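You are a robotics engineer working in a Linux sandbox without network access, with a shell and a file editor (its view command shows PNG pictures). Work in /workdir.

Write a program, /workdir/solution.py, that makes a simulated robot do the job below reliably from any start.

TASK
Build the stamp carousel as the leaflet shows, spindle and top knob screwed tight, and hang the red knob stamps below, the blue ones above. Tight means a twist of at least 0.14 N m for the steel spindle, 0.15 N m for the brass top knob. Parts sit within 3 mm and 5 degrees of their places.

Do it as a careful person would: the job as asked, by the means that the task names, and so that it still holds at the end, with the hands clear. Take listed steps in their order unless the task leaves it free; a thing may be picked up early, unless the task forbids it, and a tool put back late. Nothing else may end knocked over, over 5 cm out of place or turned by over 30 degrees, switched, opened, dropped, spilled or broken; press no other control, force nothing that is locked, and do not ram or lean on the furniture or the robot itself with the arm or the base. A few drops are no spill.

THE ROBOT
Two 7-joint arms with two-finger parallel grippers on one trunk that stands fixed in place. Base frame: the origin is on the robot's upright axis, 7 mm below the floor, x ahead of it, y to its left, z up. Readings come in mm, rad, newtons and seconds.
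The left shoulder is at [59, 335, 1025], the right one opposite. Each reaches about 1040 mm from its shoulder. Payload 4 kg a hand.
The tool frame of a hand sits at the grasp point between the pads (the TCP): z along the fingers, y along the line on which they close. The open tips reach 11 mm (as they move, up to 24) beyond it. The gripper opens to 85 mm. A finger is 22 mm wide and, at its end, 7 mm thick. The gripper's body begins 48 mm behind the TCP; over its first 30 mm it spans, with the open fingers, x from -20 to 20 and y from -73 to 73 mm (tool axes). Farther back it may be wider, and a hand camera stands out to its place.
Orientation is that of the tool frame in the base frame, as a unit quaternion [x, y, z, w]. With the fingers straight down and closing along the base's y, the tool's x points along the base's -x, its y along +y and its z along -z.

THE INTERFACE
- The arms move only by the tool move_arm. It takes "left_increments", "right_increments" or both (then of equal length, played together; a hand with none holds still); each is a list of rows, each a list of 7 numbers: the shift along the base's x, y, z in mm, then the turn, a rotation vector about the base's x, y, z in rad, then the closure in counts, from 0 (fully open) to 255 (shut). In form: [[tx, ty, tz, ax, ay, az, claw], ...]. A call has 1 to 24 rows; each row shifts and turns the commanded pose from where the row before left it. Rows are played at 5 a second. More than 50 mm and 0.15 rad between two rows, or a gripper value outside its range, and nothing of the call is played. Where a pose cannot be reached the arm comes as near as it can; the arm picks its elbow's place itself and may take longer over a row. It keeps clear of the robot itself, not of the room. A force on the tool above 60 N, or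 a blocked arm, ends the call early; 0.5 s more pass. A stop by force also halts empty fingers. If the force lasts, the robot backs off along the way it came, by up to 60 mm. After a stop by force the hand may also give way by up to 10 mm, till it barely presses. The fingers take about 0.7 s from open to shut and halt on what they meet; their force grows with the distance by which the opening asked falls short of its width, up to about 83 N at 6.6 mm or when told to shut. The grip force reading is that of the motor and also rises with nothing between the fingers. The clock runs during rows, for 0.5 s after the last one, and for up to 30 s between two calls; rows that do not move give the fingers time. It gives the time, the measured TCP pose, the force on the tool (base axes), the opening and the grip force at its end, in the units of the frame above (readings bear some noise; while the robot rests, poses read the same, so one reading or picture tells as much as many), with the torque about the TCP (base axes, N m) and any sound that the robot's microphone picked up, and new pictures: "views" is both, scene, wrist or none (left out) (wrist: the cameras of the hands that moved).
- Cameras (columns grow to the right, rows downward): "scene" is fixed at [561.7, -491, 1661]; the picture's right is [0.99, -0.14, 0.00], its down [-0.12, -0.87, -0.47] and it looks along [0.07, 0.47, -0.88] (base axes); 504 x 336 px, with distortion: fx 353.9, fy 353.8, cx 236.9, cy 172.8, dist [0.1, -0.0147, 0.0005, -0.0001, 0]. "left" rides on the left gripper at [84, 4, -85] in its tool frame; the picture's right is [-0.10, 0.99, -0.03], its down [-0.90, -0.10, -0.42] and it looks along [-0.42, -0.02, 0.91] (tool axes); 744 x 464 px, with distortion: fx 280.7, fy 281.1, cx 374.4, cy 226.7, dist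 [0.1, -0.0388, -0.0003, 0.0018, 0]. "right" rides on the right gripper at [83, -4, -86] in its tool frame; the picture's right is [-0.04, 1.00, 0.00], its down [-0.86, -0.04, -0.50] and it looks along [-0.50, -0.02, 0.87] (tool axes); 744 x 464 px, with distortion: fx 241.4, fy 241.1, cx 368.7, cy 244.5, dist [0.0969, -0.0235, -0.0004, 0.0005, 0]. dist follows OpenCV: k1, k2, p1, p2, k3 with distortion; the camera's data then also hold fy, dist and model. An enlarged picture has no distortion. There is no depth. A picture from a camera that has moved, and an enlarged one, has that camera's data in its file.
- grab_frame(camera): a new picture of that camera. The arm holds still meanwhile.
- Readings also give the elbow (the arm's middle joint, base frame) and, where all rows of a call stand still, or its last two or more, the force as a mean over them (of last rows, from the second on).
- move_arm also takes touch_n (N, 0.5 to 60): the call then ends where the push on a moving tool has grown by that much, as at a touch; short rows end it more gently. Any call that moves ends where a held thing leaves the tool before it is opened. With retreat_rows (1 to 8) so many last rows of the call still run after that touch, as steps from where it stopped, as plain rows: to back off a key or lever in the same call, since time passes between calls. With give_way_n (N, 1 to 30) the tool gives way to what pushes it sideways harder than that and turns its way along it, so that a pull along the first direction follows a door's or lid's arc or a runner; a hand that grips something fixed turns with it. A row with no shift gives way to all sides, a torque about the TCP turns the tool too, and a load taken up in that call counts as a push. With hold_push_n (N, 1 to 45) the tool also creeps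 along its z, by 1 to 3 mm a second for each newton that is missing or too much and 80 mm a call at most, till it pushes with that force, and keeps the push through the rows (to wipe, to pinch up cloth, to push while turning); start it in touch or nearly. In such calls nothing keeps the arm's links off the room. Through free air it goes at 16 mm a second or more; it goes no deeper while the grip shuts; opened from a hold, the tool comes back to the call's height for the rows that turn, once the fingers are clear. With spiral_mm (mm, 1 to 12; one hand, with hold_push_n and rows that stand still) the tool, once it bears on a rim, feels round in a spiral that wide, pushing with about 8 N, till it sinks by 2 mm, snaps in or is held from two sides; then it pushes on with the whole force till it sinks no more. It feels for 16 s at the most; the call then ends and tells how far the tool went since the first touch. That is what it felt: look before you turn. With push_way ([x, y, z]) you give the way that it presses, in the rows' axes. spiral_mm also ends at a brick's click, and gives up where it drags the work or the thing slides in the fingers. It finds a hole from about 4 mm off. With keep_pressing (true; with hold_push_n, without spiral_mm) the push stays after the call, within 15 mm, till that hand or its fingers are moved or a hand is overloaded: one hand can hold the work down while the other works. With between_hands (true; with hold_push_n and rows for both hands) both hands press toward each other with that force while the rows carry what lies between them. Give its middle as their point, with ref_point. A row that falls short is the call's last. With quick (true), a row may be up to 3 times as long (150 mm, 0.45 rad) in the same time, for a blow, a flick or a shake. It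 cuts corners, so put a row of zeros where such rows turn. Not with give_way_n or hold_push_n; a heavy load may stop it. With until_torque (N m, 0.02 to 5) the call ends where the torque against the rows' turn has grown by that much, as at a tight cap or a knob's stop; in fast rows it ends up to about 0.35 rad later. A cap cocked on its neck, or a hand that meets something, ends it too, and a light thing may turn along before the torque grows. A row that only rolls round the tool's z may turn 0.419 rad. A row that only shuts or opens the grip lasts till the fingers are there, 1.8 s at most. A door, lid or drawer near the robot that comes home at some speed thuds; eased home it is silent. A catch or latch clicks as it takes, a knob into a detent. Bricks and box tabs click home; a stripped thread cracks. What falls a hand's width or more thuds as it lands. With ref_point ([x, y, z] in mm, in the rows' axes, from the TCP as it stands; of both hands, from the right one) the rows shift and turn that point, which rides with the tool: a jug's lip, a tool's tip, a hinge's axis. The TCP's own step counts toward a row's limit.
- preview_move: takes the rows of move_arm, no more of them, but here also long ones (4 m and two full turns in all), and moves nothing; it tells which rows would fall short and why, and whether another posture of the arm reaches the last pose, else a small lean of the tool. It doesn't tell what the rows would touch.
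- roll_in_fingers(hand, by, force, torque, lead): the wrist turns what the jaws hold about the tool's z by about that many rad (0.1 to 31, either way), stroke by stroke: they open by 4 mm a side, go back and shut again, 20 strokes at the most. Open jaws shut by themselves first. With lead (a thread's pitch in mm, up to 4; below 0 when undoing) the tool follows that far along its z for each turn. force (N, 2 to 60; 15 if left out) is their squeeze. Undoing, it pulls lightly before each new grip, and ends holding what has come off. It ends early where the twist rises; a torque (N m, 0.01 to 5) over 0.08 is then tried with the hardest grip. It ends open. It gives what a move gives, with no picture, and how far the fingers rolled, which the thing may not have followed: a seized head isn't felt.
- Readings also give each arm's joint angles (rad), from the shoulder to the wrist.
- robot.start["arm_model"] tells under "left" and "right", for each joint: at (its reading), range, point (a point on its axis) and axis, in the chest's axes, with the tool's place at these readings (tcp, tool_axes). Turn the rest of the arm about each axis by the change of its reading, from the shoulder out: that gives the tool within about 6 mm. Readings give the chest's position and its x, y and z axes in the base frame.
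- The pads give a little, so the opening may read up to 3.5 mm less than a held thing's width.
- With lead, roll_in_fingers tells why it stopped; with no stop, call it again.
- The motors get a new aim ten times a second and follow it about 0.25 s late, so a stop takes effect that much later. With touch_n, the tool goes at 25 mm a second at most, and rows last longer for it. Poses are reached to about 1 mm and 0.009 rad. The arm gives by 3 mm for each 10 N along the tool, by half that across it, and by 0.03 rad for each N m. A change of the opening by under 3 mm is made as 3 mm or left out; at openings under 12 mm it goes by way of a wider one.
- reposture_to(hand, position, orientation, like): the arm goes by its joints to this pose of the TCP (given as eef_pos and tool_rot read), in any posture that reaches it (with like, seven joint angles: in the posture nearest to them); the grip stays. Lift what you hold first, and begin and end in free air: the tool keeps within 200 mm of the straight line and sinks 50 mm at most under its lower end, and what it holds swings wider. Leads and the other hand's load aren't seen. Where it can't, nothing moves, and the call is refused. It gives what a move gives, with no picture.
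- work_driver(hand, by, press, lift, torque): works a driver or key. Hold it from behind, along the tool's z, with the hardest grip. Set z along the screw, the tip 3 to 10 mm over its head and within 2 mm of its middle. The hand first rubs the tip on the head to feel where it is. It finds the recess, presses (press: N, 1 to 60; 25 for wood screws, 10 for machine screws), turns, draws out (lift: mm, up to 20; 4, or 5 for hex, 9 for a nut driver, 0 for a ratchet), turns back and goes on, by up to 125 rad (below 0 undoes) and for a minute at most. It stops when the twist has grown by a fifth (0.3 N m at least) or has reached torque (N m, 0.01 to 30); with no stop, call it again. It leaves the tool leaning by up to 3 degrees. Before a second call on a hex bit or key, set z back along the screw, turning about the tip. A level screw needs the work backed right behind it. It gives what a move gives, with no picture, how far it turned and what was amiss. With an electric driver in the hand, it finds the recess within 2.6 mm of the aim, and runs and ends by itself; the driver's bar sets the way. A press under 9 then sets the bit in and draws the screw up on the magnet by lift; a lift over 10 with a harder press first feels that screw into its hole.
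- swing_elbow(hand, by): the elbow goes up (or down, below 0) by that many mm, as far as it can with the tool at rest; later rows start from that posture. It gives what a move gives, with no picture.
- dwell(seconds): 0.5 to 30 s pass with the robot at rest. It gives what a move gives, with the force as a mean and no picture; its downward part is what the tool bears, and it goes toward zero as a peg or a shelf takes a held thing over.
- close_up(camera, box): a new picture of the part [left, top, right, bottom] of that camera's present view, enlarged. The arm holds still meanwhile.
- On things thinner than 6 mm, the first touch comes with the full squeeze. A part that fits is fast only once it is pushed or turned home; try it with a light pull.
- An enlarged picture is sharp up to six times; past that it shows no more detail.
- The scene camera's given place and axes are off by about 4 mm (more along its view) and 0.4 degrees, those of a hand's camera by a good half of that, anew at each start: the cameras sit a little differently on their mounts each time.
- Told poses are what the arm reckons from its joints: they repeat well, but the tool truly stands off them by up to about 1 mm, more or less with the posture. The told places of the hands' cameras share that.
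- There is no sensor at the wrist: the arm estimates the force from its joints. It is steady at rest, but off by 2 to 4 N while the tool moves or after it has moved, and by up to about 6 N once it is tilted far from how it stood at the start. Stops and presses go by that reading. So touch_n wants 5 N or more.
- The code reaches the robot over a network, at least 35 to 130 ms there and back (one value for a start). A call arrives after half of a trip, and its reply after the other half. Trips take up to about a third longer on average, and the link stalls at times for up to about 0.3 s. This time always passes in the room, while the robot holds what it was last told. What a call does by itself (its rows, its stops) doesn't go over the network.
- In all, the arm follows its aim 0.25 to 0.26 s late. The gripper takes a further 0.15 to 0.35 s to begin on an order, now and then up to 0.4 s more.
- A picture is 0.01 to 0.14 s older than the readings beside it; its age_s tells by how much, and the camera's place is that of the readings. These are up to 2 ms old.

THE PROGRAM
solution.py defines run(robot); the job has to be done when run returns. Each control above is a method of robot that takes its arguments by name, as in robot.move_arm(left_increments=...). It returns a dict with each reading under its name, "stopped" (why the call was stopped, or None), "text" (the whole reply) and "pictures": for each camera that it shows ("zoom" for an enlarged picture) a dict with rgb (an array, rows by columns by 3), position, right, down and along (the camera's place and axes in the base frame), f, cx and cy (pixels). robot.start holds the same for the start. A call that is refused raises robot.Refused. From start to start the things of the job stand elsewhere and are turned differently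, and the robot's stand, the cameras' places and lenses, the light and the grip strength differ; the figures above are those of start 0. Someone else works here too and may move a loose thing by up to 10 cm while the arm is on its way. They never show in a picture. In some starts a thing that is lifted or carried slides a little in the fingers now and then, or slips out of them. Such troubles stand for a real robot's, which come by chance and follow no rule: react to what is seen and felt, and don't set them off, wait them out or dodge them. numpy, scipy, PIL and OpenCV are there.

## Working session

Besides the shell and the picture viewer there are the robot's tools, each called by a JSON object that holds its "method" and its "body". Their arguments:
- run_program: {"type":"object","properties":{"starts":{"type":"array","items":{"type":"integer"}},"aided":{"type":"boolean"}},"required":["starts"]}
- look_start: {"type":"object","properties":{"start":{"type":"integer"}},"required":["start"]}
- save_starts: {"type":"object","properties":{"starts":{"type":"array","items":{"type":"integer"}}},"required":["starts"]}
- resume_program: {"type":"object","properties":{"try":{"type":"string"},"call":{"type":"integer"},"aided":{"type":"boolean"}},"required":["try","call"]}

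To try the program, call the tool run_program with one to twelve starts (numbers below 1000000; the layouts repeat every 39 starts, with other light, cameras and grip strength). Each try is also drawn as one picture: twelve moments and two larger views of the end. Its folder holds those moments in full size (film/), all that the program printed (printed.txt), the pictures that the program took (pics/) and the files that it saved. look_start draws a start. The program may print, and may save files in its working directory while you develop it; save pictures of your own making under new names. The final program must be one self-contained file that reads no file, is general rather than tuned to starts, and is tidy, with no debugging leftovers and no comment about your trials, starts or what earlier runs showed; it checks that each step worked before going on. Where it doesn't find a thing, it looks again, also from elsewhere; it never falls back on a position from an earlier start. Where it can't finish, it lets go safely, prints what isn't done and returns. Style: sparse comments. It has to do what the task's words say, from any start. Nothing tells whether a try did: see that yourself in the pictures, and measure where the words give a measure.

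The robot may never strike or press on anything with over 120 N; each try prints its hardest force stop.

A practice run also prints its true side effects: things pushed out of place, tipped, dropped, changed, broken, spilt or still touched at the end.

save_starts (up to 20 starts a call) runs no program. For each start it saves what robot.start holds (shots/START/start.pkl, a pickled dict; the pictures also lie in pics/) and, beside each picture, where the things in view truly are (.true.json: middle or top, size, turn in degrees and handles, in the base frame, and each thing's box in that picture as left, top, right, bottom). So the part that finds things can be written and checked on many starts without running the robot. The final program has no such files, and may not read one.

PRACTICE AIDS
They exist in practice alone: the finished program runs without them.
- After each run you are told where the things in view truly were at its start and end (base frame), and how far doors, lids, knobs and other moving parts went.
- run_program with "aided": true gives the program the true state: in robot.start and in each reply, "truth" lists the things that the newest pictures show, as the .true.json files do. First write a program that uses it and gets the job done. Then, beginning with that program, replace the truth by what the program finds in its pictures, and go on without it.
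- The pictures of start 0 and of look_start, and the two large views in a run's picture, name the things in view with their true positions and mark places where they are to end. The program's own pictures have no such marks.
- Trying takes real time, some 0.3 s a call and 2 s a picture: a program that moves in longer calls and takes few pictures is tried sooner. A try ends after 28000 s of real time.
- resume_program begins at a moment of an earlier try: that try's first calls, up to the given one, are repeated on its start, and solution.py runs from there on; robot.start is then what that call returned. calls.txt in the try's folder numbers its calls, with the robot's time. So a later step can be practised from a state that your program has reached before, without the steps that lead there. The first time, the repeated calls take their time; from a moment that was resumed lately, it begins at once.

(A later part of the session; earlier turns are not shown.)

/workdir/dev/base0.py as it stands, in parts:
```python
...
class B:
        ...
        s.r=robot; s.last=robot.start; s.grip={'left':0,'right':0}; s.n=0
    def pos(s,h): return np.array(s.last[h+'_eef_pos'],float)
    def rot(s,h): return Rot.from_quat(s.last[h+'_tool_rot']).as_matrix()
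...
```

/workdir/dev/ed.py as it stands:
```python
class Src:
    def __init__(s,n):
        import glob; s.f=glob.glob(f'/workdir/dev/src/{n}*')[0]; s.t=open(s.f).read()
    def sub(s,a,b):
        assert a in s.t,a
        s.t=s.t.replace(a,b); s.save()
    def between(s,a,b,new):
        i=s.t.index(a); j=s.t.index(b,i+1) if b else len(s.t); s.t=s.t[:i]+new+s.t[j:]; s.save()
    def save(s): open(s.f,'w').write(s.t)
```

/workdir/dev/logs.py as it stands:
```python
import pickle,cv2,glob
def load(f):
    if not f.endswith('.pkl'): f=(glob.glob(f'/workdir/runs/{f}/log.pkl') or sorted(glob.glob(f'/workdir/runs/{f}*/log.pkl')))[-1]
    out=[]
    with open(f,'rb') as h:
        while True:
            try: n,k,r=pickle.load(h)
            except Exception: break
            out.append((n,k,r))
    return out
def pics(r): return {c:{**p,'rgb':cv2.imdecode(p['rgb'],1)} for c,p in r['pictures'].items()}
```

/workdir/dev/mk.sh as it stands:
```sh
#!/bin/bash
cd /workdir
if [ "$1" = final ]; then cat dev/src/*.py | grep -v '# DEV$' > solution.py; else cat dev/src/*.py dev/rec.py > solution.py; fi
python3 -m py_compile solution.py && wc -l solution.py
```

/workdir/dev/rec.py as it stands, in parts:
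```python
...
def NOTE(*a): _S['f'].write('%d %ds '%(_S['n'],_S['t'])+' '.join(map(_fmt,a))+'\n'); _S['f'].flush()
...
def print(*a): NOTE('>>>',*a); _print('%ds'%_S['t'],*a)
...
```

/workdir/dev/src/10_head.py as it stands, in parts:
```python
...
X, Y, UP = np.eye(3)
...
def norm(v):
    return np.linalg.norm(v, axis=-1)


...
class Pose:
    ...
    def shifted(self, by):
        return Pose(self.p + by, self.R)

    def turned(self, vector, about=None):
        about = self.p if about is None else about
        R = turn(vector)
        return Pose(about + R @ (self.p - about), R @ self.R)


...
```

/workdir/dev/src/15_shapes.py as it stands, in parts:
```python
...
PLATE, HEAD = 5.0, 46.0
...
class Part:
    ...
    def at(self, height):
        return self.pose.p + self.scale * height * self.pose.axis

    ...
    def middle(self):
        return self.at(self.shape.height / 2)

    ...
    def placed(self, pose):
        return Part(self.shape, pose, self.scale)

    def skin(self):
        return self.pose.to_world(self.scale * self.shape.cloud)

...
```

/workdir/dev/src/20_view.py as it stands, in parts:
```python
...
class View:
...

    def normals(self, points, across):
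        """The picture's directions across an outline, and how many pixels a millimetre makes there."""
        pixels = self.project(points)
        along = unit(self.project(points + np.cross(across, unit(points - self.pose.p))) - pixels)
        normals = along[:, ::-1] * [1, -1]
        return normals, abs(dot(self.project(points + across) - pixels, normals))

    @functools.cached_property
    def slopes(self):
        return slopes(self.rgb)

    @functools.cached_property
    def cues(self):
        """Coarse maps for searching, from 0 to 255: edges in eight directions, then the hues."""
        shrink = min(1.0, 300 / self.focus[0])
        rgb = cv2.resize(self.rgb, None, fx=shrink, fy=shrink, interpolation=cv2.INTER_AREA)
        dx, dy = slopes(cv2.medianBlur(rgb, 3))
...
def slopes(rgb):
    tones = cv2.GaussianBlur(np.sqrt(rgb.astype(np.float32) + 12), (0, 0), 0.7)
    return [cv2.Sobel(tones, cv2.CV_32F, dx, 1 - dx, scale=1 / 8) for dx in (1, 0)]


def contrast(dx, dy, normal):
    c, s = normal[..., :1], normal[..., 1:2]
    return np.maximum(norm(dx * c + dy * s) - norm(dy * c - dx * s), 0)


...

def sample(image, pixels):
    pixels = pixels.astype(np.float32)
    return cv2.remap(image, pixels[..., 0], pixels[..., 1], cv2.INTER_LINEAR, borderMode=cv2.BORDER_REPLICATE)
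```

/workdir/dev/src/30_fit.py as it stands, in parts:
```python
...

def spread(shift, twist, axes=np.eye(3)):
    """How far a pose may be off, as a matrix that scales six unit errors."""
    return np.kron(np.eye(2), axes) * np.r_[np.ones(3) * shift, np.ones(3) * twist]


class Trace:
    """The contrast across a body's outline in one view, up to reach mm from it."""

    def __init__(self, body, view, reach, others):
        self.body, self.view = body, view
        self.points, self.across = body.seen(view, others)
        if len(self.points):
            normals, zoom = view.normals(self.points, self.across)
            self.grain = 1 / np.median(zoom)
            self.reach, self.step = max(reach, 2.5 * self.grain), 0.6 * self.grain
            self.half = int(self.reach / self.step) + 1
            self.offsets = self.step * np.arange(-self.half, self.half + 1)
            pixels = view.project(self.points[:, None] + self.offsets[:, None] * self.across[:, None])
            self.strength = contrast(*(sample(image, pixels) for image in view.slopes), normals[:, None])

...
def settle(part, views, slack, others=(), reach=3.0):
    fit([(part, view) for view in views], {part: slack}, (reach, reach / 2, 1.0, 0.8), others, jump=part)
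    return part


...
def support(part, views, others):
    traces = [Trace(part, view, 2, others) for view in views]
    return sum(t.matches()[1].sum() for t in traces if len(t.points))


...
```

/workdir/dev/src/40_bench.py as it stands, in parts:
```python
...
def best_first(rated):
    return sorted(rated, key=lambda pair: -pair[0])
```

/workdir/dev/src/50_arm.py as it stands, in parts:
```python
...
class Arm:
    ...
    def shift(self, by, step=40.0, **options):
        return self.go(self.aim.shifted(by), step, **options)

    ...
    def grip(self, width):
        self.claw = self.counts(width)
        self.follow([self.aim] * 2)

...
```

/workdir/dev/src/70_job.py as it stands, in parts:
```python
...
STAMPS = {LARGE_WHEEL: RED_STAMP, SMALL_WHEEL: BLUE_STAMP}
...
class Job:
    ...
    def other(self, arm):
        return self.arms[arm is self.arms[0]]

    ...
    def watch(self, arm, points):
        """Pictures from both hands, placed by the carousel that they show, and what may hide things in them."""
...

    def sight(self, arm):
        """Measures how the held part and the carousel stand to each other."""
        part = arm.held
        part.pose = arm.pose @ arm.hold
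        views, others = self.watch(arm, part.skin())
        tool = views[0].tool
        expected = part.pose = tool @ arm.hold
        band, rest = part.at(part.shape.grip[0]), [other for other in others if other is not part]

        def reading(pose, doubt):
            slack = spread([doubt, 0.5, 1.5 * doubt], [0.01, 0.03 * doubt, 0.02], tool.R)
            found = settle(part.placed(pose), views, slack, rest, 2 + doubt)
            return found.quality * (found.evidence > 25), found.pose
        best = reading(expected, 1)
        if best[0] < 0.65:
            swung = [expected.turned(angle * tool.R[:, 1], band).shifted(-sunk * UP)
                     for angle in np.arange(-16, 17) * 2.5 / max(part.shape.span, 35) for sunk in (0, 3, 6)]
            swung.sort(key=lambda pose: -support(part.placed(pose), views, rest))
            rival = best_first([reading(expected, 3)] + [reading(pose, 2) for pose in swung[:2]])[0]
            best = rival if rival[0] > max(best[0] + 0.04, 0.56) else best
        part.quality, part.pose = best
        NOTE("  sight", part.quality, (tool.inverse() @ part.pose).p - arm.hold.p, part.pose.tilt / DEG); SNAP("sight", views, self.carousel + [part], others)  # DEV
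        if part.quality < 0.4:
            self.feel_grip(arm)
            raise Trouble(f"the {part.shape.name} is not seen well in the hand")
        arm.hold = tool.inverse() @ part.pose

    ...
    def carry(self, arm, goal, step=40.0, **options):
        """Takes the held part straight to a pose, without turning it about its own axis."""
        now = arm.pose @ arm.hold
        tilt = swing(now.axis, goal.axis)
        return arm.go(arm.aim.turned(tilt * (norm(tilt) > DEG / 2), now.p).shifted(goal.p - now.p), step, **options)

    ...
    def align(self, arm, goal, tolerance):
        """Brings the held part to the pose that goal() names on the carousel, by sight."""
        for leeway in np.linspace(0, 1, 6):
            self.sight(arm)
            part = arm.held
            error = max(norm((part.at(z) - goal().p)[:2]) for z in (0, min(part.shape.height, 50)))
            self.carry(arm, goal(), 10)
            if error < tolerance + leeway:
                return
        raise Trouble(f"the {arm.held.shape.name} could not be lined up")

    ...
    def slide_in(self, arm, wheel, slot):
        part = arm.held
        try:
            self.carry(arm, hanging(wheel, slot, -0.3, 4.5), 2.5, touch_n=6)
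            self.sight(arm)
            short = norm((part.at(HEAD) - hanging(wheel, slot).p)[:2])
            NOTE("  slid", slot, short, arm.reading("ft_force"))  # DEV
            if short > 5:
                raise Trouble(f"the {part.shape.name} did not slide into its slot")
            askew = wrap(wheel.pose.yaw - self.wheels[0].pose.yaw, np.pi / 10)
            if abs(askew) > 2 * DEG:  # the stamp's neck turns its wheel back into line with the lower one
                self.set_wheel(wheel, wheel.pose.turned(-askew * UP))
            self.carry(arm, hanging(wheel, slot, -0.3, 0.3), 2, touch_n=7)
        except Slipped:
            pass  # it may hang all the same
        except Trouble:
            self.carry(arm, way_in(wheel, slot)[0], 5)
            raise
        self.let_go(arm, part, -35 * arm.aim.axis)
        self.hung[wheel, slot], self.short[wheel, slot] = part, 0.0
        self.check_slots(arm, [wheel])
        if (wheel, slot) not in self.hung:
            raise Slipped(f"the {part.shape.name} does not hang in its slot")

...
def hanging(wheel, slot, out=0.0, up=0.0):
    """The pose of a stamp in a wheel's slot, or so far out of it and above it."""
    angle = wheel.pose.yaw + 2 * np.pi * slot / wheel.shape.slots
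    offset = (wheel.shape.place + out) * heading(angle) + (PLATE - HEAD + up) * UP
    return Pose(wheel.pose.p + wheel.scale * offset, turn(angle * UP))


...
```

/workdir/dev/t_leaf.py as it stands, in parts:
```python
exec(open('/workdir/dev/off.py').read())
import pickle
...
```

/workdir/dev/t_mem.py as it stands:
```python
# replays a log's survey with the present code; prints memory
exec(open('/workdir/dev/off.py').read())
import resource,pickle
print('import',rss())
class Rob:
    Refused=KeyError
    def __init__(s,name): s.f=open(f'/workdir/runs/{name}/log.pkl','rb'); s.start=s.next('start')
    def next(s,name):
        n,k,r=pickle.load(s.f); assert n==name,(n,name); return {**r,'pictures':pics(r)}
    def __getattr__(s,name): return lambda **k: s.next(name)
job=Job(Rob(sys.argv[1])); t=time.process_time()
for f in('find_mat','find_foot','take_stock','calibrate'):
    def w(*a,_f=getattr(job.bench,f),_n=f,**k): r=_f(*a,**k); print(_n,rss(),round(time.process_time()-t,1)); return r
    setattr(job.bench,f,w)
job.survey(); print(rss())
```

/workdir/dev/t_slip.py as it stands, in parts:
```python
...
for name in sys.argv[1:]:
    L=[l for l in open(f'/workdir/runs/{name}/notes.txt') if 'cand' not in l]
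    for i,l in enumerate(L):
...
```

```bash
cd /workdir && cat > dev/t_tilt.py <<'EOF'
import sys,re,glob; sys.path.insert(0,'/workdir/dev')
from logs import *; import numpy as np
Q=[]
for d in sys.argv[1:]:
    name=d.split('/')[-1]; L=load(name); N=[l for l in open(d+'/notes.txt') if 'cand' not in l]
    for i,l in enumerate(N):
        if ' pick ' in l: what=l.split()[3:5]; side='left' if ' left ' in l else 'right'
        if ' sight ' in l:
            w=re.sub(r'[\[\]]','',l).split(); n=int(w[0]); q,tilt=float(w[3]),float(w[7])
            p=next(np.array(r[side+'_eef_pos']) for _,_,r in L[n::-1] if side+'_eef_pos' in r)
            T=[t for k in(n,n-1) for t in L[k][2].get('truth',[]) if what[0] in t['name']]
            if not T: continue
            t=min(T,key=lambda t:np.linalg.norm(t['centre']-p)); Q.append((what[0],'slid' in N[i+1],q))
            if t['tilt']>0 or tilt>3.5 or q<.5: print(name,n,what[0],'slot' if 'slid' in N[i+1] else '',q,tilt,'true',t['tilt'])
for k in sorted(set(q[:2] for q in Q)): print(k,len([q for q in Q if q[:2]==k]),np.percentile([q[2] for q in Q if q[:2]==k],[0,5,25,50]).round(2))
EOF
python3 dev/t_tilt.py runs/01[348]_*
```

```text
013_start0 74 spindle  0.71 0.532 true 1
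013_start0 108 brass  0.65 0.279 true 1
013_start0 119 brass  0.71 0.642 true 1
013_start0 124 brass  0.637 0.59 true 1
013_start0 192 red  0.683 0.48 true 1
013_start0 196 red  0.644 0.817 true 1
013_start0 200 red slot 0.46 0.129 true 1
013_start0 217 red  0.683 0.45 true 1
013_start0 221 red  0.6 0.0975 true 1
013_start0 225 red slot 0.656 2.8 true 1
013_start0 240 red  0.743 0.191 true 1
013_start0 247 red  0.706 0.217 true 1
013_start0 266 red  0.782 0.765 true 1
013_start0 274 red slot 0.631 10.3 true 0
013_start0 289 red  0.758 0.749 true 1
013_start0 297 red slot 0.692 0.879 true 1
013_start0 315 black  0.833 0.987 true 1
013_start0 349 small  0.737 0.624 true 1
013_start0 392 knob  0.666 0.734 true 1
013_start0 395 knob  0.629 0.301 true 1
013_start0 463 blue  0.609 0.383 true 1
013_start0 467 blue slot 0.656 1.3 true 1
013_start0 484 blue  0.687 1.1 true 2
013_start0 488 blue  0.749 0.125 true 1
013_start0 492 blue slot 0.671 1.4 true 1
013_start0 510 blue  0.784 1.3 true 2
013_start0 514 blue  0.763 0.239 true 1
013_start12 44 spindle  0.76 0.73 true 1
013_start12 72 brass  0.8 3.2 true 4
013_start12 87 brass  0.706 0.222 true 1
013_start12 182 red  0.727 0.561 true 1
013_start12 207 red  0.754 0.787 true 1
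013_start12 211 red  0.699 0.39 true 1
013_start12 237 red  0.79 0.373 true 1
013_start12 280 red  0.764 0.363 true 1
013_start12 284 red  0.798 0.153 true 1
013_start12 288 red slot 0.742 0.258 true 1
013_start12 306 black  0.884 0.615 true 1
013_start12 312 black  0.833 0.432 true 1
013_start12 315 black  0.85 0.197 true 1
013_start12 358 knob  0.694 0.192 true 1
013_start12 395 blue  0.444 0.905 true 4
013_start12 399 blue  0.533 0.696 true 3
013_start12 403 blue slot 0.494 0.442 true 3
013_start12 421 blue  0.617 1.0 true 2
013_start12 425 blue  0.639 0.917 true 1
013_start12 428 blue  0.593 0.175 true 1
013_start12 432 blue slot 0.735 0.257 true 1
013_start12 450 blue  0.465 1.0 true 5
013_start12 454 blue  0.567 0.987 true 5
013_start12 457 blue  0.595 0.253 true 4
013_start12 461 blue slot 0.574 1.0 true 4
013_start12 503 blue  0.73 1.4 true 3
013_start12 507 blue  0.772 0.922 true 2
013_start12 511 blue slot 0.63 0.721 true 1
013_start14 44 spindle  0.702 0.526 true 1
013_start14 79 brass  0.616 0.136 true 1
013_start14 135 red  0.773 0.745 true 1
013_start14 139 red  0.778 0.247 true 1
013_start14 143 red slot 0.719 0.212 true 1
013_start14 158 red  0.714 0.384 true 1
013_start14 162 red  0.635 0.283 true 1
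013_start14 166 red slot 0.553 0.134 true 1
013_start14 183 red  0.695 0.494 true 1
013_start14 208 red  0.721 0.393 true 1
013_start14 212 red  0.679 0.6 true 1
013_start14 215 red  0.7 0.863 true 1
013_start14 219 red slot 0.669 0.442 true 1
013_start14 248 red  0.788 0.941 true 1
013_start14 252 red  0.765 0.691 true 1
013_start17 47 spindle  0.717 0.397 true 1
013_start17 75 brass  0.755 0.448 true 1
013_start17 137 red  0.633 1.5 true 4
013_start17 141 red  0.68 1.0 true 2
013_start17 145 red slot 0.624 0.664 true 1
013_start17 160 red  0.653 1.7 true 4
013_start17 164 red  0.678 1.0 true 3
013_start17 167 red  0.737 0.641 true 2
013_start17 171 red slot 0.733 0.576 true 1
013_start17 186 red  0.791 2.5 true 4
013_start17 190 red  0.837 0.701 true 1
013_start17 212 red  0.769 0.361 true 1
013_start17 216 red  0.767 0.578 true 1
013_start17 251 red  0.763 0.978 true 1
013_start17 259 red slot 0.733 0.268 true 1
013_start17 276 black  0.752 1.2 true 1
013_start17 279 black  0.82 0.732 true 1
013_start17 282 black  0.808 0.326 true 1
013_start17 363 knob  0.731 1.2 true 2
013_start17 402 blue  0.71 1.6 true 2
013_start17 406 blue  0.72 0.545 true 1
013_start17 409 blue  0.628 0.207 true 1
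013_start17 413 blue slot 0.499 1.4 true 1
013_start17 431 blue  0.734 1.3 true 1
013_start17 435 blue  0.691 0.556 true 1
013_start17 439 blue slot 0.605 37.2 true 0
013_start17 468 blue  0.804 10.3 true 10
013_start17 494 blue  0.714 0.879 true 1
013_start17 498 blue  0.719 0.462 true 1
014_start14 117 brass  0.76 0.15 true 1
014_start14 166 red  0.679 1.3 true 2
014_start14 169 red  0.662 0.384 true 1
014_start14 211 red  0.804 0.779 true 1
014_start14 329 red  0.622 0.341 true 1
014_start14 370 red slot 0.752 0.261 true 1
014_start14 448 black  0.816 0.584 true 179
014_start14 451 black  0.837 0.841 true 179
014_start14 454 black  0.86 0.505 true 179
014_start14 457 black  0.869 1.2 true 179
014_start14 531 knob  0.721 1.5 true 2
014_start14 534 knob  0.697 1.0 true 1
014_start14 610 blue  0.723 1.4 true 1
014_start14 614 blue  0.679 0.802 true 1
014_start14 618 blue slot 0.673 0.358 true 1
014_start14 635 blue  0.747 0.893 true 1
014_start14 729 blue  0.731 0.345 true 1
014_start14 733 blue  0.692 0.302 true 1
014_start14 737 blue slot 0.624 0.537 true 1
014_start19 72 brass  0.677 5.7 true 0
014_start19 75 brass  0.659 0.407 true 6
014_start19 80 brass  0.637 0.721 true 6
014_start19 85 brass  0.809 6.8 true 7
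014_start19 88 brass  0.738 1.0 true 1
014_start19 91 brass  0.752 0.221 true 1
014_start19 94 brass  0.738 0.127 true 1
014_start19 168 red  0.657 0.288 true 1
014_start19 172 red  0.596 0.649 true 1
014_start19 176 red slot 0.514 1.9 true 1
014_start19 193 red  0.662 0.538 true 1
014_start19 200 red  0.618 1.3 true 1
014_start19 204 red slot 0.626 0.674 true 1
014_start19 219 red  0.661 0.318 true 1
014_start19 223 red  0.667 0.728 true 1
014_start19 230 red slot 0.593 2.0 true 1
014_start19 247 red  0.682 1.3 true 4
014_start19 251 red  0.669 0.727 true 2
014_start19 255 red slot 0.656 1.1 true 1
014_start19 270 red  0.677 1.7 true 3
014_start19 274 red  0.617 0.317 true 1
014_start19 295 black  0.74 0.953 true 2
014_start19 298 black  0.762 0.597 true 2
014_start19 301 black  0.764 0.295 true 1
014_start19 338 knob  0.709 0.659 true 2
014_start19 341 knob  0.708 0.551 true 2
014_start19 381 blue  0.588 0.614 true 1
014_start19 385 blue  0.565 0.377 true 1
014_start19 389 blue slot 0.579 1.6 true 1
014_start19 406 blue  0.583 1.0 true 4
014_start19 410 blue  0.675 1.2 true 3
014_start19 413 blue  0.719 0.663 true 2
014_start19 417 blue slot 0.696 0.863 true 1
014_start19 432 blue  0.697 0.731 true 1
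014_start19 436 blue  0.689 0.35 true 1
014_start19 488 blue slot 0.511 0.624 true 1
014_start24 84 brass  0.672 0.282 true 1
014_start24 141 red  0.65 0.228 true 1
014_start24 145 red slot 0.63 3.3 true 1
014_start24 162 red  0.639 1.1 true 3
014_start24 166 red  0.606 0.506 true 2
014_start24 170 red slot 0.599 0.647 true 2
014_start24 185 red  0.669 1.0 true 2
014_start24 189 red  0.701 0.792 true 1
014_start24 192 red  0.701 0.519 true 1
014_start24 213 red  0.675 0.95 true 3
014_start24 217 red  0.744 1.2 true 2
014_start24 220 red  0.758 0.497 true 1
014_start24 224 red slot 0.752 0.0788 true 1
014_start24 241 red  0.753 1.3 true 2
014_start24 245 red  0.752 0.886 true 1
014_start24 249 red slot 0.665 0.998 true 1
014_start24 273 black  0.828 0.417 true 1
014_start24 317 knob  0.699 0.428 true 1
014_start24 320 knob  0.681 0.135 true 1
014_start24 358 blue  0.635 0.783 true 2
014_start24 362 blue  0.569 0.56 true 1
014_start24 365 blue  0.565 0.588 true 1
014_start24 369 blue slot 0.544 0.617 true 1
014_start24 384 blue  0.684 0.839 true 3
014_start24 388 blue  0.744 0.679 true 2
014_start24 392 blue slot 0.637 0.863 true 1
014_start24 407 blue  0.729 1.2 true 2
014_start24 411 blue  0.746 0.664 true 1
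014_start24 415 blue slot 0.642 0.127 true 1
014_start24 456 blue  0.655 0.512 true 1
014_start24 460 blue  0.586 0.801 true 1
014_start24 464 blue slot 0.675 0.671 true 1
014_start30 126 large  0.761 0.469 true 1
014_start30 151 red  0.695 0.988 true 2
014_start30 155 red  0.6 0.558 true 1
014_start30 159 red slot 0.622 5.8 true 1
014_start30 174 red  0.733 0.609 true 1
014_start30 178 red  0.692 0.622 true 1
014_start30 197 red  0.736 1.4 true 2
014_start30 201 red  0.767 0.919 true 1
014_start30 226 red  0.742 1.4 true 2
014_start30 230 red  0.722 0.498 true 1
014_start30 252 red  0.72 0.978 true 2
014_start30 256 red  0.71 0.373 true 1
014_start30 263 red slot 0.599 1.2 true 1
014_start30 278 black  0.812 0.819 true 1
014_start30 281 black  0.795 0.519 true 1
014_start30 303 small  0.732 0.924 true 1
014_start30 333 knob  0.735 0.653 true 1
014_start30 336 knob  0.739 0.183 true 1
014_start30 365 blue  0.663 0.534 true 1
014_start30 388 blue  0.737 1.0 true 2
014_start30 392 blue  0.728 0.378 true 1
014_start30 396 blue slot 0.698 0.196 true 1
014_start30 413 blue  0.69 0.504 true 1
014_start30 417 blue  0.609 0.539 true 1
014_start30 421 blue slot 0.605 0.165 true 1
014_start30 436 blue  0.798 0.423 true 1
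014_start30 444 blue slot 0.675 0.417 true 1
014_start32 44 spindle  0.684 1.0 true 1
014_start32 53 spindle  0.692 0.656 true 1
014_start32 81 brass  0.724 1.3 true 2
014_start32 120 large  0.712 0.615 true 1
014_start32 195 red  0.65 1.3 true 1
014_start32 217 red  0.591 1.5 true 3
014_start32 221 red  0.505 1.5 true 2
014_start32 225 red slot 0.49 0.862 true 1
014_start32 242 red  0.672 0.824 true 2
014_start32 246 red  0.631 0.214 true 1
014_start32 249 red  0.637 0.474 true 1
014_start32 253 red slot 0.523 0.258 true 1
014_start32 270 red  0.628 1.5 true 3
014_start32 274 red  0.565 0.544 true 2
014_start32 278 red slot 0.526 15.8 true 2
014_start32 311 red  0.53 0.31 true 3
014_start32 315 red  0.588 0.395 true 3
014_start32 318 red  0.615 0.917 true 3
014_start32 322 red slot 0.63 0.983 true 2
014_start32 391 knob  0.635 0.117 true 1
014_start32 394 knob  0.641 1.1 true 1
014_start32 440 blue  0.581 0.723 true 1
014_start32 462 blue  0.633 1.1 true 1
014_start32 466 blue  0.555 1.2 true 1
014_start32 488 blue  0.744 0.901 true 1
014_start32 521 blue  0.643 0.507 true 1
014_start32 525 blue slot 0.596 0.278 true 1
014_start34 75 brass  0.81 0.914 true 1
014_start34 126 large  0.667 0.287 true 1
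014_start34 148 red  0.704 0.576 true 1
014_start34 152 red  0.692 0.617 true 1
014_start34 155 red  0.687 0.186 true 1
014_start34 159 red slot 0.684 0.0853 true 1
014_start34 174 red  0.626 0.828 true 2
014_start34 178 red  0.605 1.3 true 1
014_start34 181 red  0.602 0.436 true 2
014_start34 185 red slot 0.565 0.365 true 1
014_start34 200 red  0.787 0.853 true 1
014_start34 204 red  0.742 0.655 true 1
014_start34 230 red  0.727 0.648 true 1
014_start34 273 black  0.734 1.5 true 3
014_start34 276 black  0.794 1.1 true 2
014_start34 279 black  0.802 0.267 true 1
014_start34 334 knob  0.65 0.225 true 3
014_start34 337 knob  0.647 0.813 true 3
014_start34 371 blue  0.676 0.665 true 2
014_start34 375 blue  0.647 0.298 true 1
014_start34 378 blue  0.641 0.408 true 1
014_start34 382 blue slot 0.686 0.149 true 1
014_start34 397 blue  0.736 1.1 true 2
014_start34 401 blue  0.734 0.654 true 1
014_start34 405 blue slot 0.686 0.582 true 1
014_start34 420 blue  0.729 1.3 true 3
014_start34 424 blue  0.711 0.527 true 1
014_start34 428 blue slot 0.645 0.287 true 1
014_start34 444 blue  0.776 1.1 true 1
014_start34 448 blue  0.792 0.615 true 1
014_start35 77 brass  0.705 0.6 true 1
014_start35 80 brass  0.71 0.369 true 1
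014_start35 151 red  0.73 0.751 true 1
014_start35 162 red slot 0.596 1.6 true 1
014_start35 177 red  0.764 0.717 true 1
014_start35 181 red  0.745 0.0793 true 1
014_start35 223 red  0.759 0.339 true 1
014_start35 250 red  0.814 0.662 true 1
014_start35 330 knob  0.68 0.925 true 2
014_start35 333 knob  0.649 0.355 true 1
014_start35 396 blue  0.41 7.0 true 7
014_start35 400 blue  0.497 2.7 true 7
014_start35 403 blue  0.575 0.55 true 8
014_start35 407 blue slot 0.478 2.8 true 8
014_start35 424 blue  0.774 0.425 true 1
014_start35 428 blue  0.739 0.502 true 1
014_start35 435 blue slot 0.669 0.0144 true 1
014_start35 468 blue  0.737 1.0 true 2
014_start35 472 blue  0.739 0.308 true 1
014_start36 101 brass  0.784 0.362 true 1
014_start36 104 brass  0.798 0.416 true 1
014_start36 153 red  0.741 0.24 true 1
014_start36 181 red  0.683 1.4 true 3
014_start36 185 red  0.675 0.511 true 2
014_start36 189 red slot 0.6 0.316 true 1
014_start36 204 red  0.785 1.3 true 2
014_start36 208 red  0.771 0.218 true 1
014_start36 212 red slot 0.74 0.386 true 1
014_start36 227 red  0.73 0.987 true 3
014_start36 231 red  0.785 0.888 true 2
014_start36 235 red slot 0.758 0.515 true 1
014_start36 275 black  0.849 1.4 true 2
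014_start36 278 black  0.831 0.253 true 1
018_start10 44 spindle  0.745 0.772 true 1
018_start10 86 brass  0.721 2.1 true 1
018_start10 89 brass  0.727 0.416 true 2
018_start10 92 brass  0.717 0.0243 true 2
018_start10 115 large  0.728 0.476 true 1
018_start10 118 large  0.732 0.423 true 1
018_start10 148 red  0.741 0.26 true 1
018_start10 152 red  0.664 0.844 true 1
018_start10 155 red  0.659 0.14 true 1
018_start10 159 red slot 0.589 0.773 true 1
018_start10 174 red  0.733 0.377 true 1
018_start10 178 red  0.741 1.3 true 1
018_start10 181 red  0.758 0.281 true 1
018_start10 185 red slot 0.662 0.695 true 1
018_start10 200 red  0.801 0.37 true 1
018_start10 204 red  0.8 0.445 true 1
018_start10 207 red  0.798 0.533 true 1
018_start10 226 red  0.803 1.1 true 1
018_start10 274 black  0.69 0.454 true 1
018_start10 277 black  0.702 0.728 true 1
018_start10 354 blue  0.725 0.449 true 1
018_start10 358 blue  0.697 0.623 true 1
018_start10 377 blue  0.755 0.659 true 1
018_start10 381 blue  0.772 0.412 true 1
018_start10 385 blue slot 0.689 0.586 true 1
018_start10 423 blue  0.794 0.357 true 1
018_start10 427 blue  0.741 0.557 true 1
018_start11 76 brass  0.713 0.683 true 1
018_start11 79 brass  0.75 0.416 true 1
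018_start11 133 red  0.656 1.2 true 3
018_start11 137 red  0.563 0.272 true 2
018_start11 140 red  0.521 0.223 true 2
018_start11 144 red slot 0.533 0.396 true 1
018_start11 173 red  0.748 0.833 true 2
018_start11 177 red  0.713 0.485 true 2
018_start11 180 red  0.717 0.647 true 2
018_start11 184 red slot 0.692 0.152 true 1
018_start11 213 red  0.702 0.297 true 1
018_start11 217 red  0.648 0.491 true 1
018_start11 236 red  0.759 1.3 true 3
018_start11 240 red  0.714 0.85 true 2
018_start11 244 red slot 0.724 0.782 true 1
018_start11 276 red  0.741 0.283 true 1
018_start11 280 red  0.76 0.609 true 1
018_start11 301 black  0.761 1.9 true 3
018_start11 304 black  0.812 0.382 true 2
018_start11 342 knob  0.744 0.826 true 1
018_start11 382 blue  0.732 0.578 true 1
018_start11 386 blue  0.59 0.684 true 1
018_start11 390 blue slot 0.532 1.2 true 1
018_start11 407 blue  0.724 0.873 true 1
018_start11 411 blue  0.693 0.515 true 1
018_start11 430 blue  0.759 0.538 true 1
018_start11 434 blue  0.764 0.159 true 1
018_start11 437 blue  0.771 0.266 true 1
018_start11 441 blue slot 0.673 0.275 true 1
018_start11 460 blue  0.672 0.251 true 1
018_start11 464 blue slot 0.655 0.442 true 1
018_start2 127 red  0.651 0.482 true 1
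018_start2 131 red  0.602 0.175 true 1
018_start2 135 red slot 0.503 0.155 true 1
018_start2 160 red slot 0.592 0.171 true 1
018_start2 200 red  0.701 0.697 true 1
018_start2 204 red  0.694 0.798 true 1
018_start2 208 red slot 0.587 0.516 true 1
018_start2 226 red  0.703 0.326 true 1
018_start2 230 red  0.612 0.399 true 1
018_start2 234 red slot 0.497 0.405 true 1
018_start2 249 black  0.795 1.6 true 1
018_start2 252 black  0.791 0.206 true 1
018_start2 271 small  0.731 0.507 true 1
018_start2 293 knob  0.672 0.763 true 2
018_start2 296 knob  0.626 0.319 true 2
018_start2 370 blue  0.662 0.787 true 1
018_start2 374 blue  0.51 0.35 true 1
018_start2 377 blue  0.494 0.469 true 1
018_start2 381 blue slot 0.652 40.7 true 1
018_start2 413 blue  0.747 1.1 true 2
018_start2 417 blue  0.739 0.595 true 1
018_start2 421 blue slot 0.661 0.417 true 1
018_start3 137 red  0.663 0.359 true 1
018_start3 141 red slot 0.551 0.531 true 1
018_start3 156 red  0.698 0.64 true 1
018_start3 160 red  0.685 0.884 true 1
018_start3 163 red  0.69 0.203 true 1
018_start3 167 red slot 0.55 0.234 true 1
018_start3 232 red  0.702 0.623 true 1
018_start3 236 red  0.713 0.444 true 1
018_start3 240 red slot 0.619 0.5 true 1
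018_start3 255 black  0.838 0.736 true 1
018_start3 258 black  0.842 0.427 true 1
018_start3 298 knob  0.704 1.1 true 1
018_start3 301 knob  0.688 0.258 true 1
018_start3 329 blue  0.694 0.401 true 1
018_start3 333 blue  0.611 0.234 true 1
018_start3 337 blue slot 0.644 0.579 true 1
018_start3 354 blue  0.763 0.815 true 1
018_start3 358 blue  0.7 0.166 true 1
018_start3 361 blue  0.695 0.346 true 1
018_start3 382 blue  0.765 1.1 true 1
018_start3 410 blue  0.76 0.473 true 1
018_start3 414 blue  0.688 0.707 true 1
018_start36 85 brass  0.774 0.725 true 1
018_start36 88 brass  0.793 0.247 true 1
018_start36 91 brass  0.797 0.242 true 1
018_start36 144 red  0.637 0.756 true 2
018_start36 148 red  0.63 0.302 true 1
018_start36 152 red slot 0.582 0.509 true 1
018_start36 167 red  0.725 0.617 true 3
018_start36 171 red  0.747 1.2 true 2
018_start36 175 red slot 0.685 0.713 true 1
018_start36 190 red  0.704 1.2 true 2
018_start36 194 red  0.703 1.2 true 1
018_start36 197 red  0.699 0.527 true 1
018_start36 201 red slot 0.586 0.696 true 1
018_start36 219 red  0.739 0.646 true 1
018_start36 223 red  0.693 0.18 true 1
018_start36 227 red slot 0.683 0.104 true 1
018_start36 243 red  0.775 0.479 true 1
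018_start36 247 red  0.762 0.487 true 1
018_start36 251 red slot 0.694 0.385 true 1
018_start36 266 black  0.823 1.5 true 2
018_start36 269 black  0.813 0.152 true 1
018_start36 312 knob  0.687 0.643 true 2
018_start36 406 blue  0.831 0.453 true 1
018_start36 410 blue  0.766 0.697 true 1
018_start36 414 blue slot 0.733 0.174 true 1
018_start36 432 blue  0.804 0.735 true 1
018_start36 436 blue  0.775 0.343 true 1
018_start36 439 blue  0.771 0.47 true 1
018_start36 443 blue slot 0.667 0.489 true 1
018_start36 508 blue  0.753 0.571 true 1
018_start36 512 blue  0.743 0.819 true 1
018_start5 75 brass  0.749 0.281 true 1
018_start5 120 red  0.733 0.548 true 1
018_start5 143 red  0.714 0.798 true 1
018_start5 147 red  0.643 0.703 true 1
018_start5 150 red  0.585 0.0599 true 1
018_start5 154 red slot 0.64 3.9 true 1
018_start5 220 red  0.749 1.4 true 3
018_start5 224 red  0.74 0.472 true 1
018_start5 228 red slot 0.702 0.632 true 1
018_start5 246 black  0.852 2.6 true 3
018_start5 249 black  0.854 0.471 true 1
018_start5 291 knob  0.74 1.5 true 2
018_start5 294 knob  0.712 0.261 true 1
018_start5 322 blue  0.619 2.2 true 3
018_start5 326 blue  0.573 0.411 true 1
018_start5 330 blue slot 0.603 0.695 true 1
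018_start5 345 blue  0.559 1.9 true 3
018_start5 349 blue  0.643 0.638 true 3
018_start5 353 blue slot 0.714 0.363 true 2
018_start5 369 blue  0.73 2.0 true 3
018_start5 373 blue  0.746 0.717 true 1
018_start5 376 blue  0.747 0.544 true 1
018_start5 466 blue  0.756 0.555 true 1
018_start5 473 blue  0.734 0.374 true 1
018_start5 477 blue slot 0.701 0.296 true 1
018_start5 496 red slot 0.477 34.5 true 0
018_start5 510 red slot 0.54 50.5 true 0
018_start5 560 red  0.723 3.4 true 3
018_start5 568 red slot 0.438 43.2 true 0
018_start5 587 red slot 0.512 49.9 true 4
018_start6 92 large  0.763 0.396 true 1
018_start6 95 large  0.752 0.408 true 1
018_start6 138 red  0.665 1.1 true 3
018_start6 142 red  0.585 0.864 true 1
018_start6 145 red  0.583 0.634 true 1
018_start6 149 red slot 0.601 0.553 true 1
018_start6 164 red  0.706 1.6 true 3
018_start6 168 red  0.698 0.329 true 1
018_start6 172 red slot 0.614 0.594 true 1
018_start6 187 red  0.735 1.4 true 3
018_start6 191 red  0.731 0.979 true 2
018_start6 194 red  0.75 0.372 true 1
018_start6 198 red slot 0.698 1.1 true 1
018_start6 213 red  0.517 1.1 true 5
018_start6 217 red  0.558 0.369 true 5
018_start6 221 red slot 0.608 0.693 true 5
018_start6 238 black  0.847 0.999 true 1
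018_start6 241 black  0.859 0.623 true 1
018_start6 282 knob  0.67 0.318 true 1
018_start6 285 knob  0.646 0.29 true 1
018_start6 311 blue  0.794 0.33 true 1
018_start6 315 blue  0.787 0.363 true 1
018_start6 319 blue slot 0.687 0.304 true 1
018_start6 358 blue  0.756 0.427 true 1
018_start6 362 blue  0.741 0.521 true 1
018_start6 385 blue  0.772 0.594 true 1
018_start6 389 blue slot 0.7 0.84 true 1
018_start7 84 brass  0.718 0.453 true 1
018_start7 87 brass  0.751 1.2 true 1
018_start7 153 red  0.72 0.471 true 1
018_start7 157 red  0.65 1.0 true 1
018_start7 179 red  0.774 0.848 true 1
018_start7 205 red  0.723 0.786 true 1
018_start7 209 red  0.659 0.441 true 1
018_start7 213 red slot 0.598 0.811 true 1
018_start7 231 red  0.672 0.519 true 1
018_start7 235 red  0.65 0.186 true 1
018_start7 239 red slot 0.583 0.239 true 1
018_start7 278 black  0.871 0.67 true 2
018_start7 281 black  0.849 0.278 true 2
018_start7 324 knob  0.716 1.3 true 2
018_start7 327 knob  0.702 0.804 true 1
018_start7 354 blue  0.751 0.67 true 1
018_start7 358 blue  0.766 0.633 true 1
018_start7 362 blue slot 0.682 0.194 true 1
018_start7 379 blue  0.671 0.78 true 1
018_start7 383 blue  0.571 0.464 true 1
018_start7 387 blue slot 0.633 1.2 true 1
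018_start7 426 blue  0.799 0.43 true 1
018_start7 430 blue  0.797 0.47 true 1
018_start7 434 blue slot 0.708 0.564 true 1
018_start9 134 red  0.695 0.585 true 1
018_start9 138 red  0.592 0.621 true 1
018_start9 194 red slot 0.761 0.101 true 1
018_start9 209 red  0.775 2.2 true 3
018_start9 213 red  0.748 0.683 true 1
018_start9 217 red slot 0.708 0.465 true 1
018_start9 233 red  0.769 1.4 true 2
018_start9 259 black  0.852 1.7 true 2
018_start9 262 black  0.832 0.193 true 1
018_start9 312 knob  0.699 1.0 true 3
018_start9 315 knob  0.638 0.942 true 2
018_start9 318 knob  0.674 0.228 true 2
018_start9 366 blue  0.732 0.391 true 1
018_start9 370 blue  0.753 0.529 true 1
('black', False) 50 [0.68 0.7  0.79 0.82]
('blue', False) 171 [0.41 0.56 0.66 0.72]
('blue', True) 80 [0.48 0.51 0.6  0.66]
('brass', False) 50 [0.6  0.64 0.7  0.72]
('knob', False) 40 [0.63 0.63 0.66 0.69]
('large', False) 35 [0.53 0.56 0.72 0.75]
('red', False) 248 [0.5  0.59 0.66 0.71]
('red', True) 112 [0.44 0.51 0.6  0.64]
('small', False) 39 [0.65 0.67 0.71 0.72]
('spindle', False) 57 [0.65 0.66 0.69 0.7 ]
```

```bash
cd /workdir && cat > /tmp/e3.py <<'EOF'
import sys; sys.path.insert(0,'/workdir/dev')
from ed import Src
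s=Src('30')
s.between("def spread(","class Trace",'''def spread(shift, twist, axes=np.eye(3), lever=np.zeros(3)):
    """How far a pose may be off, as a matrix that scales six unit errors; lever leads from its pivot to its middle."""
    scales = np.kron(np.eye(2), axes) * np.r_[np.ones(3) * shift, np.ones(3) * twist]
    scales[:3, 3:] = np.cross(scales[3:, 3:].T, lever).T
    return scales


''')
s=Src('20')
s.sub("        return slopes(self.rgb)\n","        return [np.int16(4096 * image) for image in slopes(self.rgb)]\n")
s.sub('''    @functools.cached_property
    def cues''','''    def contrast(self, pixels, normals):
        x, y = np.moveaxis(np.float32(pixels), -1, 0)
        dx, dy = (cv2.remap(image, x, y, cv2.INTER_LINEAR, borderMode=cv2.BORDER_REPLICATE) for image in self.slopes)
        return contrast(dx, dy, normals) / 4096

    @functools.cached_property
    def cues''')
s.between("def sample(",None,"")
s=Src('30')
s.sub("contrast(*(sample(image, pixels) for image in view.slopes), normals[:, None])","view.contrast(pixels, normals[:, None])")
s=Src('70')
s.between("    def sight(self","        NOTE(\"  sight\"",'''    def sight(self, arm, in_the_open=True):
        """Measures how the held part and the carousel stand to each other."""
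        part = arm.held
        part.pose = arm.pose @ arm.hold
        views, others = self.watch(arm, part.skin())
        tool = views[0].tool
        expected = part.pose = tool @ arm.hold
        band, rest = part.at(part.shape.grip[0]), [other for other in others if other is not part]
        wobble = 0.035 if part.shape in STAMPS.values() else 0.015

        def reading(pose, doubt):
            slack = spread([doubt, 0.5, 1.5 * doubt], [wobble, 0.03 * doubt, wobble], tool.R, part.middle - band)
            found = settle(part.placed(pose), views, slack, rest, 2 + doubt)
            return found.quality * (found.evidence > 25), found.pose
        best = reading(expected, 1)
        if best[0] < 0.65 and in_the_open:
            swung = [expected.turned(angle * tool.R[:, 1], band).shifted(-sunk * UP)
                     for angle in np.arange(-8, 9) * 2.5 / max(part.shape.span, 35) for sunk in (0, 3, 6)]
            swung.sort(key=lambda pose: -support(part.placed(pose), views, rest))
            rival = best_first([reading(expected, 3)] + [reading(pose, 2) for pose in swung[:2]])[0]
            best = rival if rival[0] > max(best[0] + 0.04, 0.54) else best
        part.quality, part.pose = best
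''')
s.sub('''            self.sight(arm)
            short = norm''','''            self.sight(arm, in_the_open=False)
            short = norm''')
s.sub('''            self.carry(arm, hanging(wheel, slot, -0.3, 0.3), 2, touch_n=7)
''','''            arm.shift(part.placed(hanging(wheel, slot, -0.3, 0.3)).at(HEAD) - part.at(HEAD), 2, touch_n=7)
''')
EOF
python3 /tmp/e3.py && tail -4 dev/src/20_view.py | cat -A | cut -c1-60; dev/mk.sh && python3 dev/t_mem.py 018_start4 | tail -3; grep -h -A12 "pick spindle" runs/01[348]_*/notes.txt | grep " sight" | awk '{gsub(/[\[\]]/,""); if ($5*$5+$6*$6+$7*$7>2.5) print $4,$5,$6,$7,$8}' | tr '\n' ';'
sed -i "s/if t\['tilt'\]>0 or tilt>3.5 or q<.5/if abs(t['tilt']%179-tilt)>3 or q<.47/" dev/t_tilt.py
```

```text
def firmness(strength):$
    return strength ** 2 / (strength ** 2 + 0.3 ** 2)$
$
$
1844 solution.py
calibrate (262, 324) 61.7
survey 0.9698615891291156 [455.71 -53.34 740.02] [354.46 -81.35 740.81] [array([-0.51, -0.15, -1.31]), array([-0.18, -0.85,  4.48])] []
(157, 324)
0.76 1.4 -1.1 -0.7 0.73;0.654 -0.8 0.1 1.6 0.0753;0.711 0.4 -1.5 1.3 0.658;0.69 -0.7 -0.2 2.2 0.341;0.684 -0.0 1.5 -0.7 1.0;0.745 0.7 1.6 -1.0 0.772;
```

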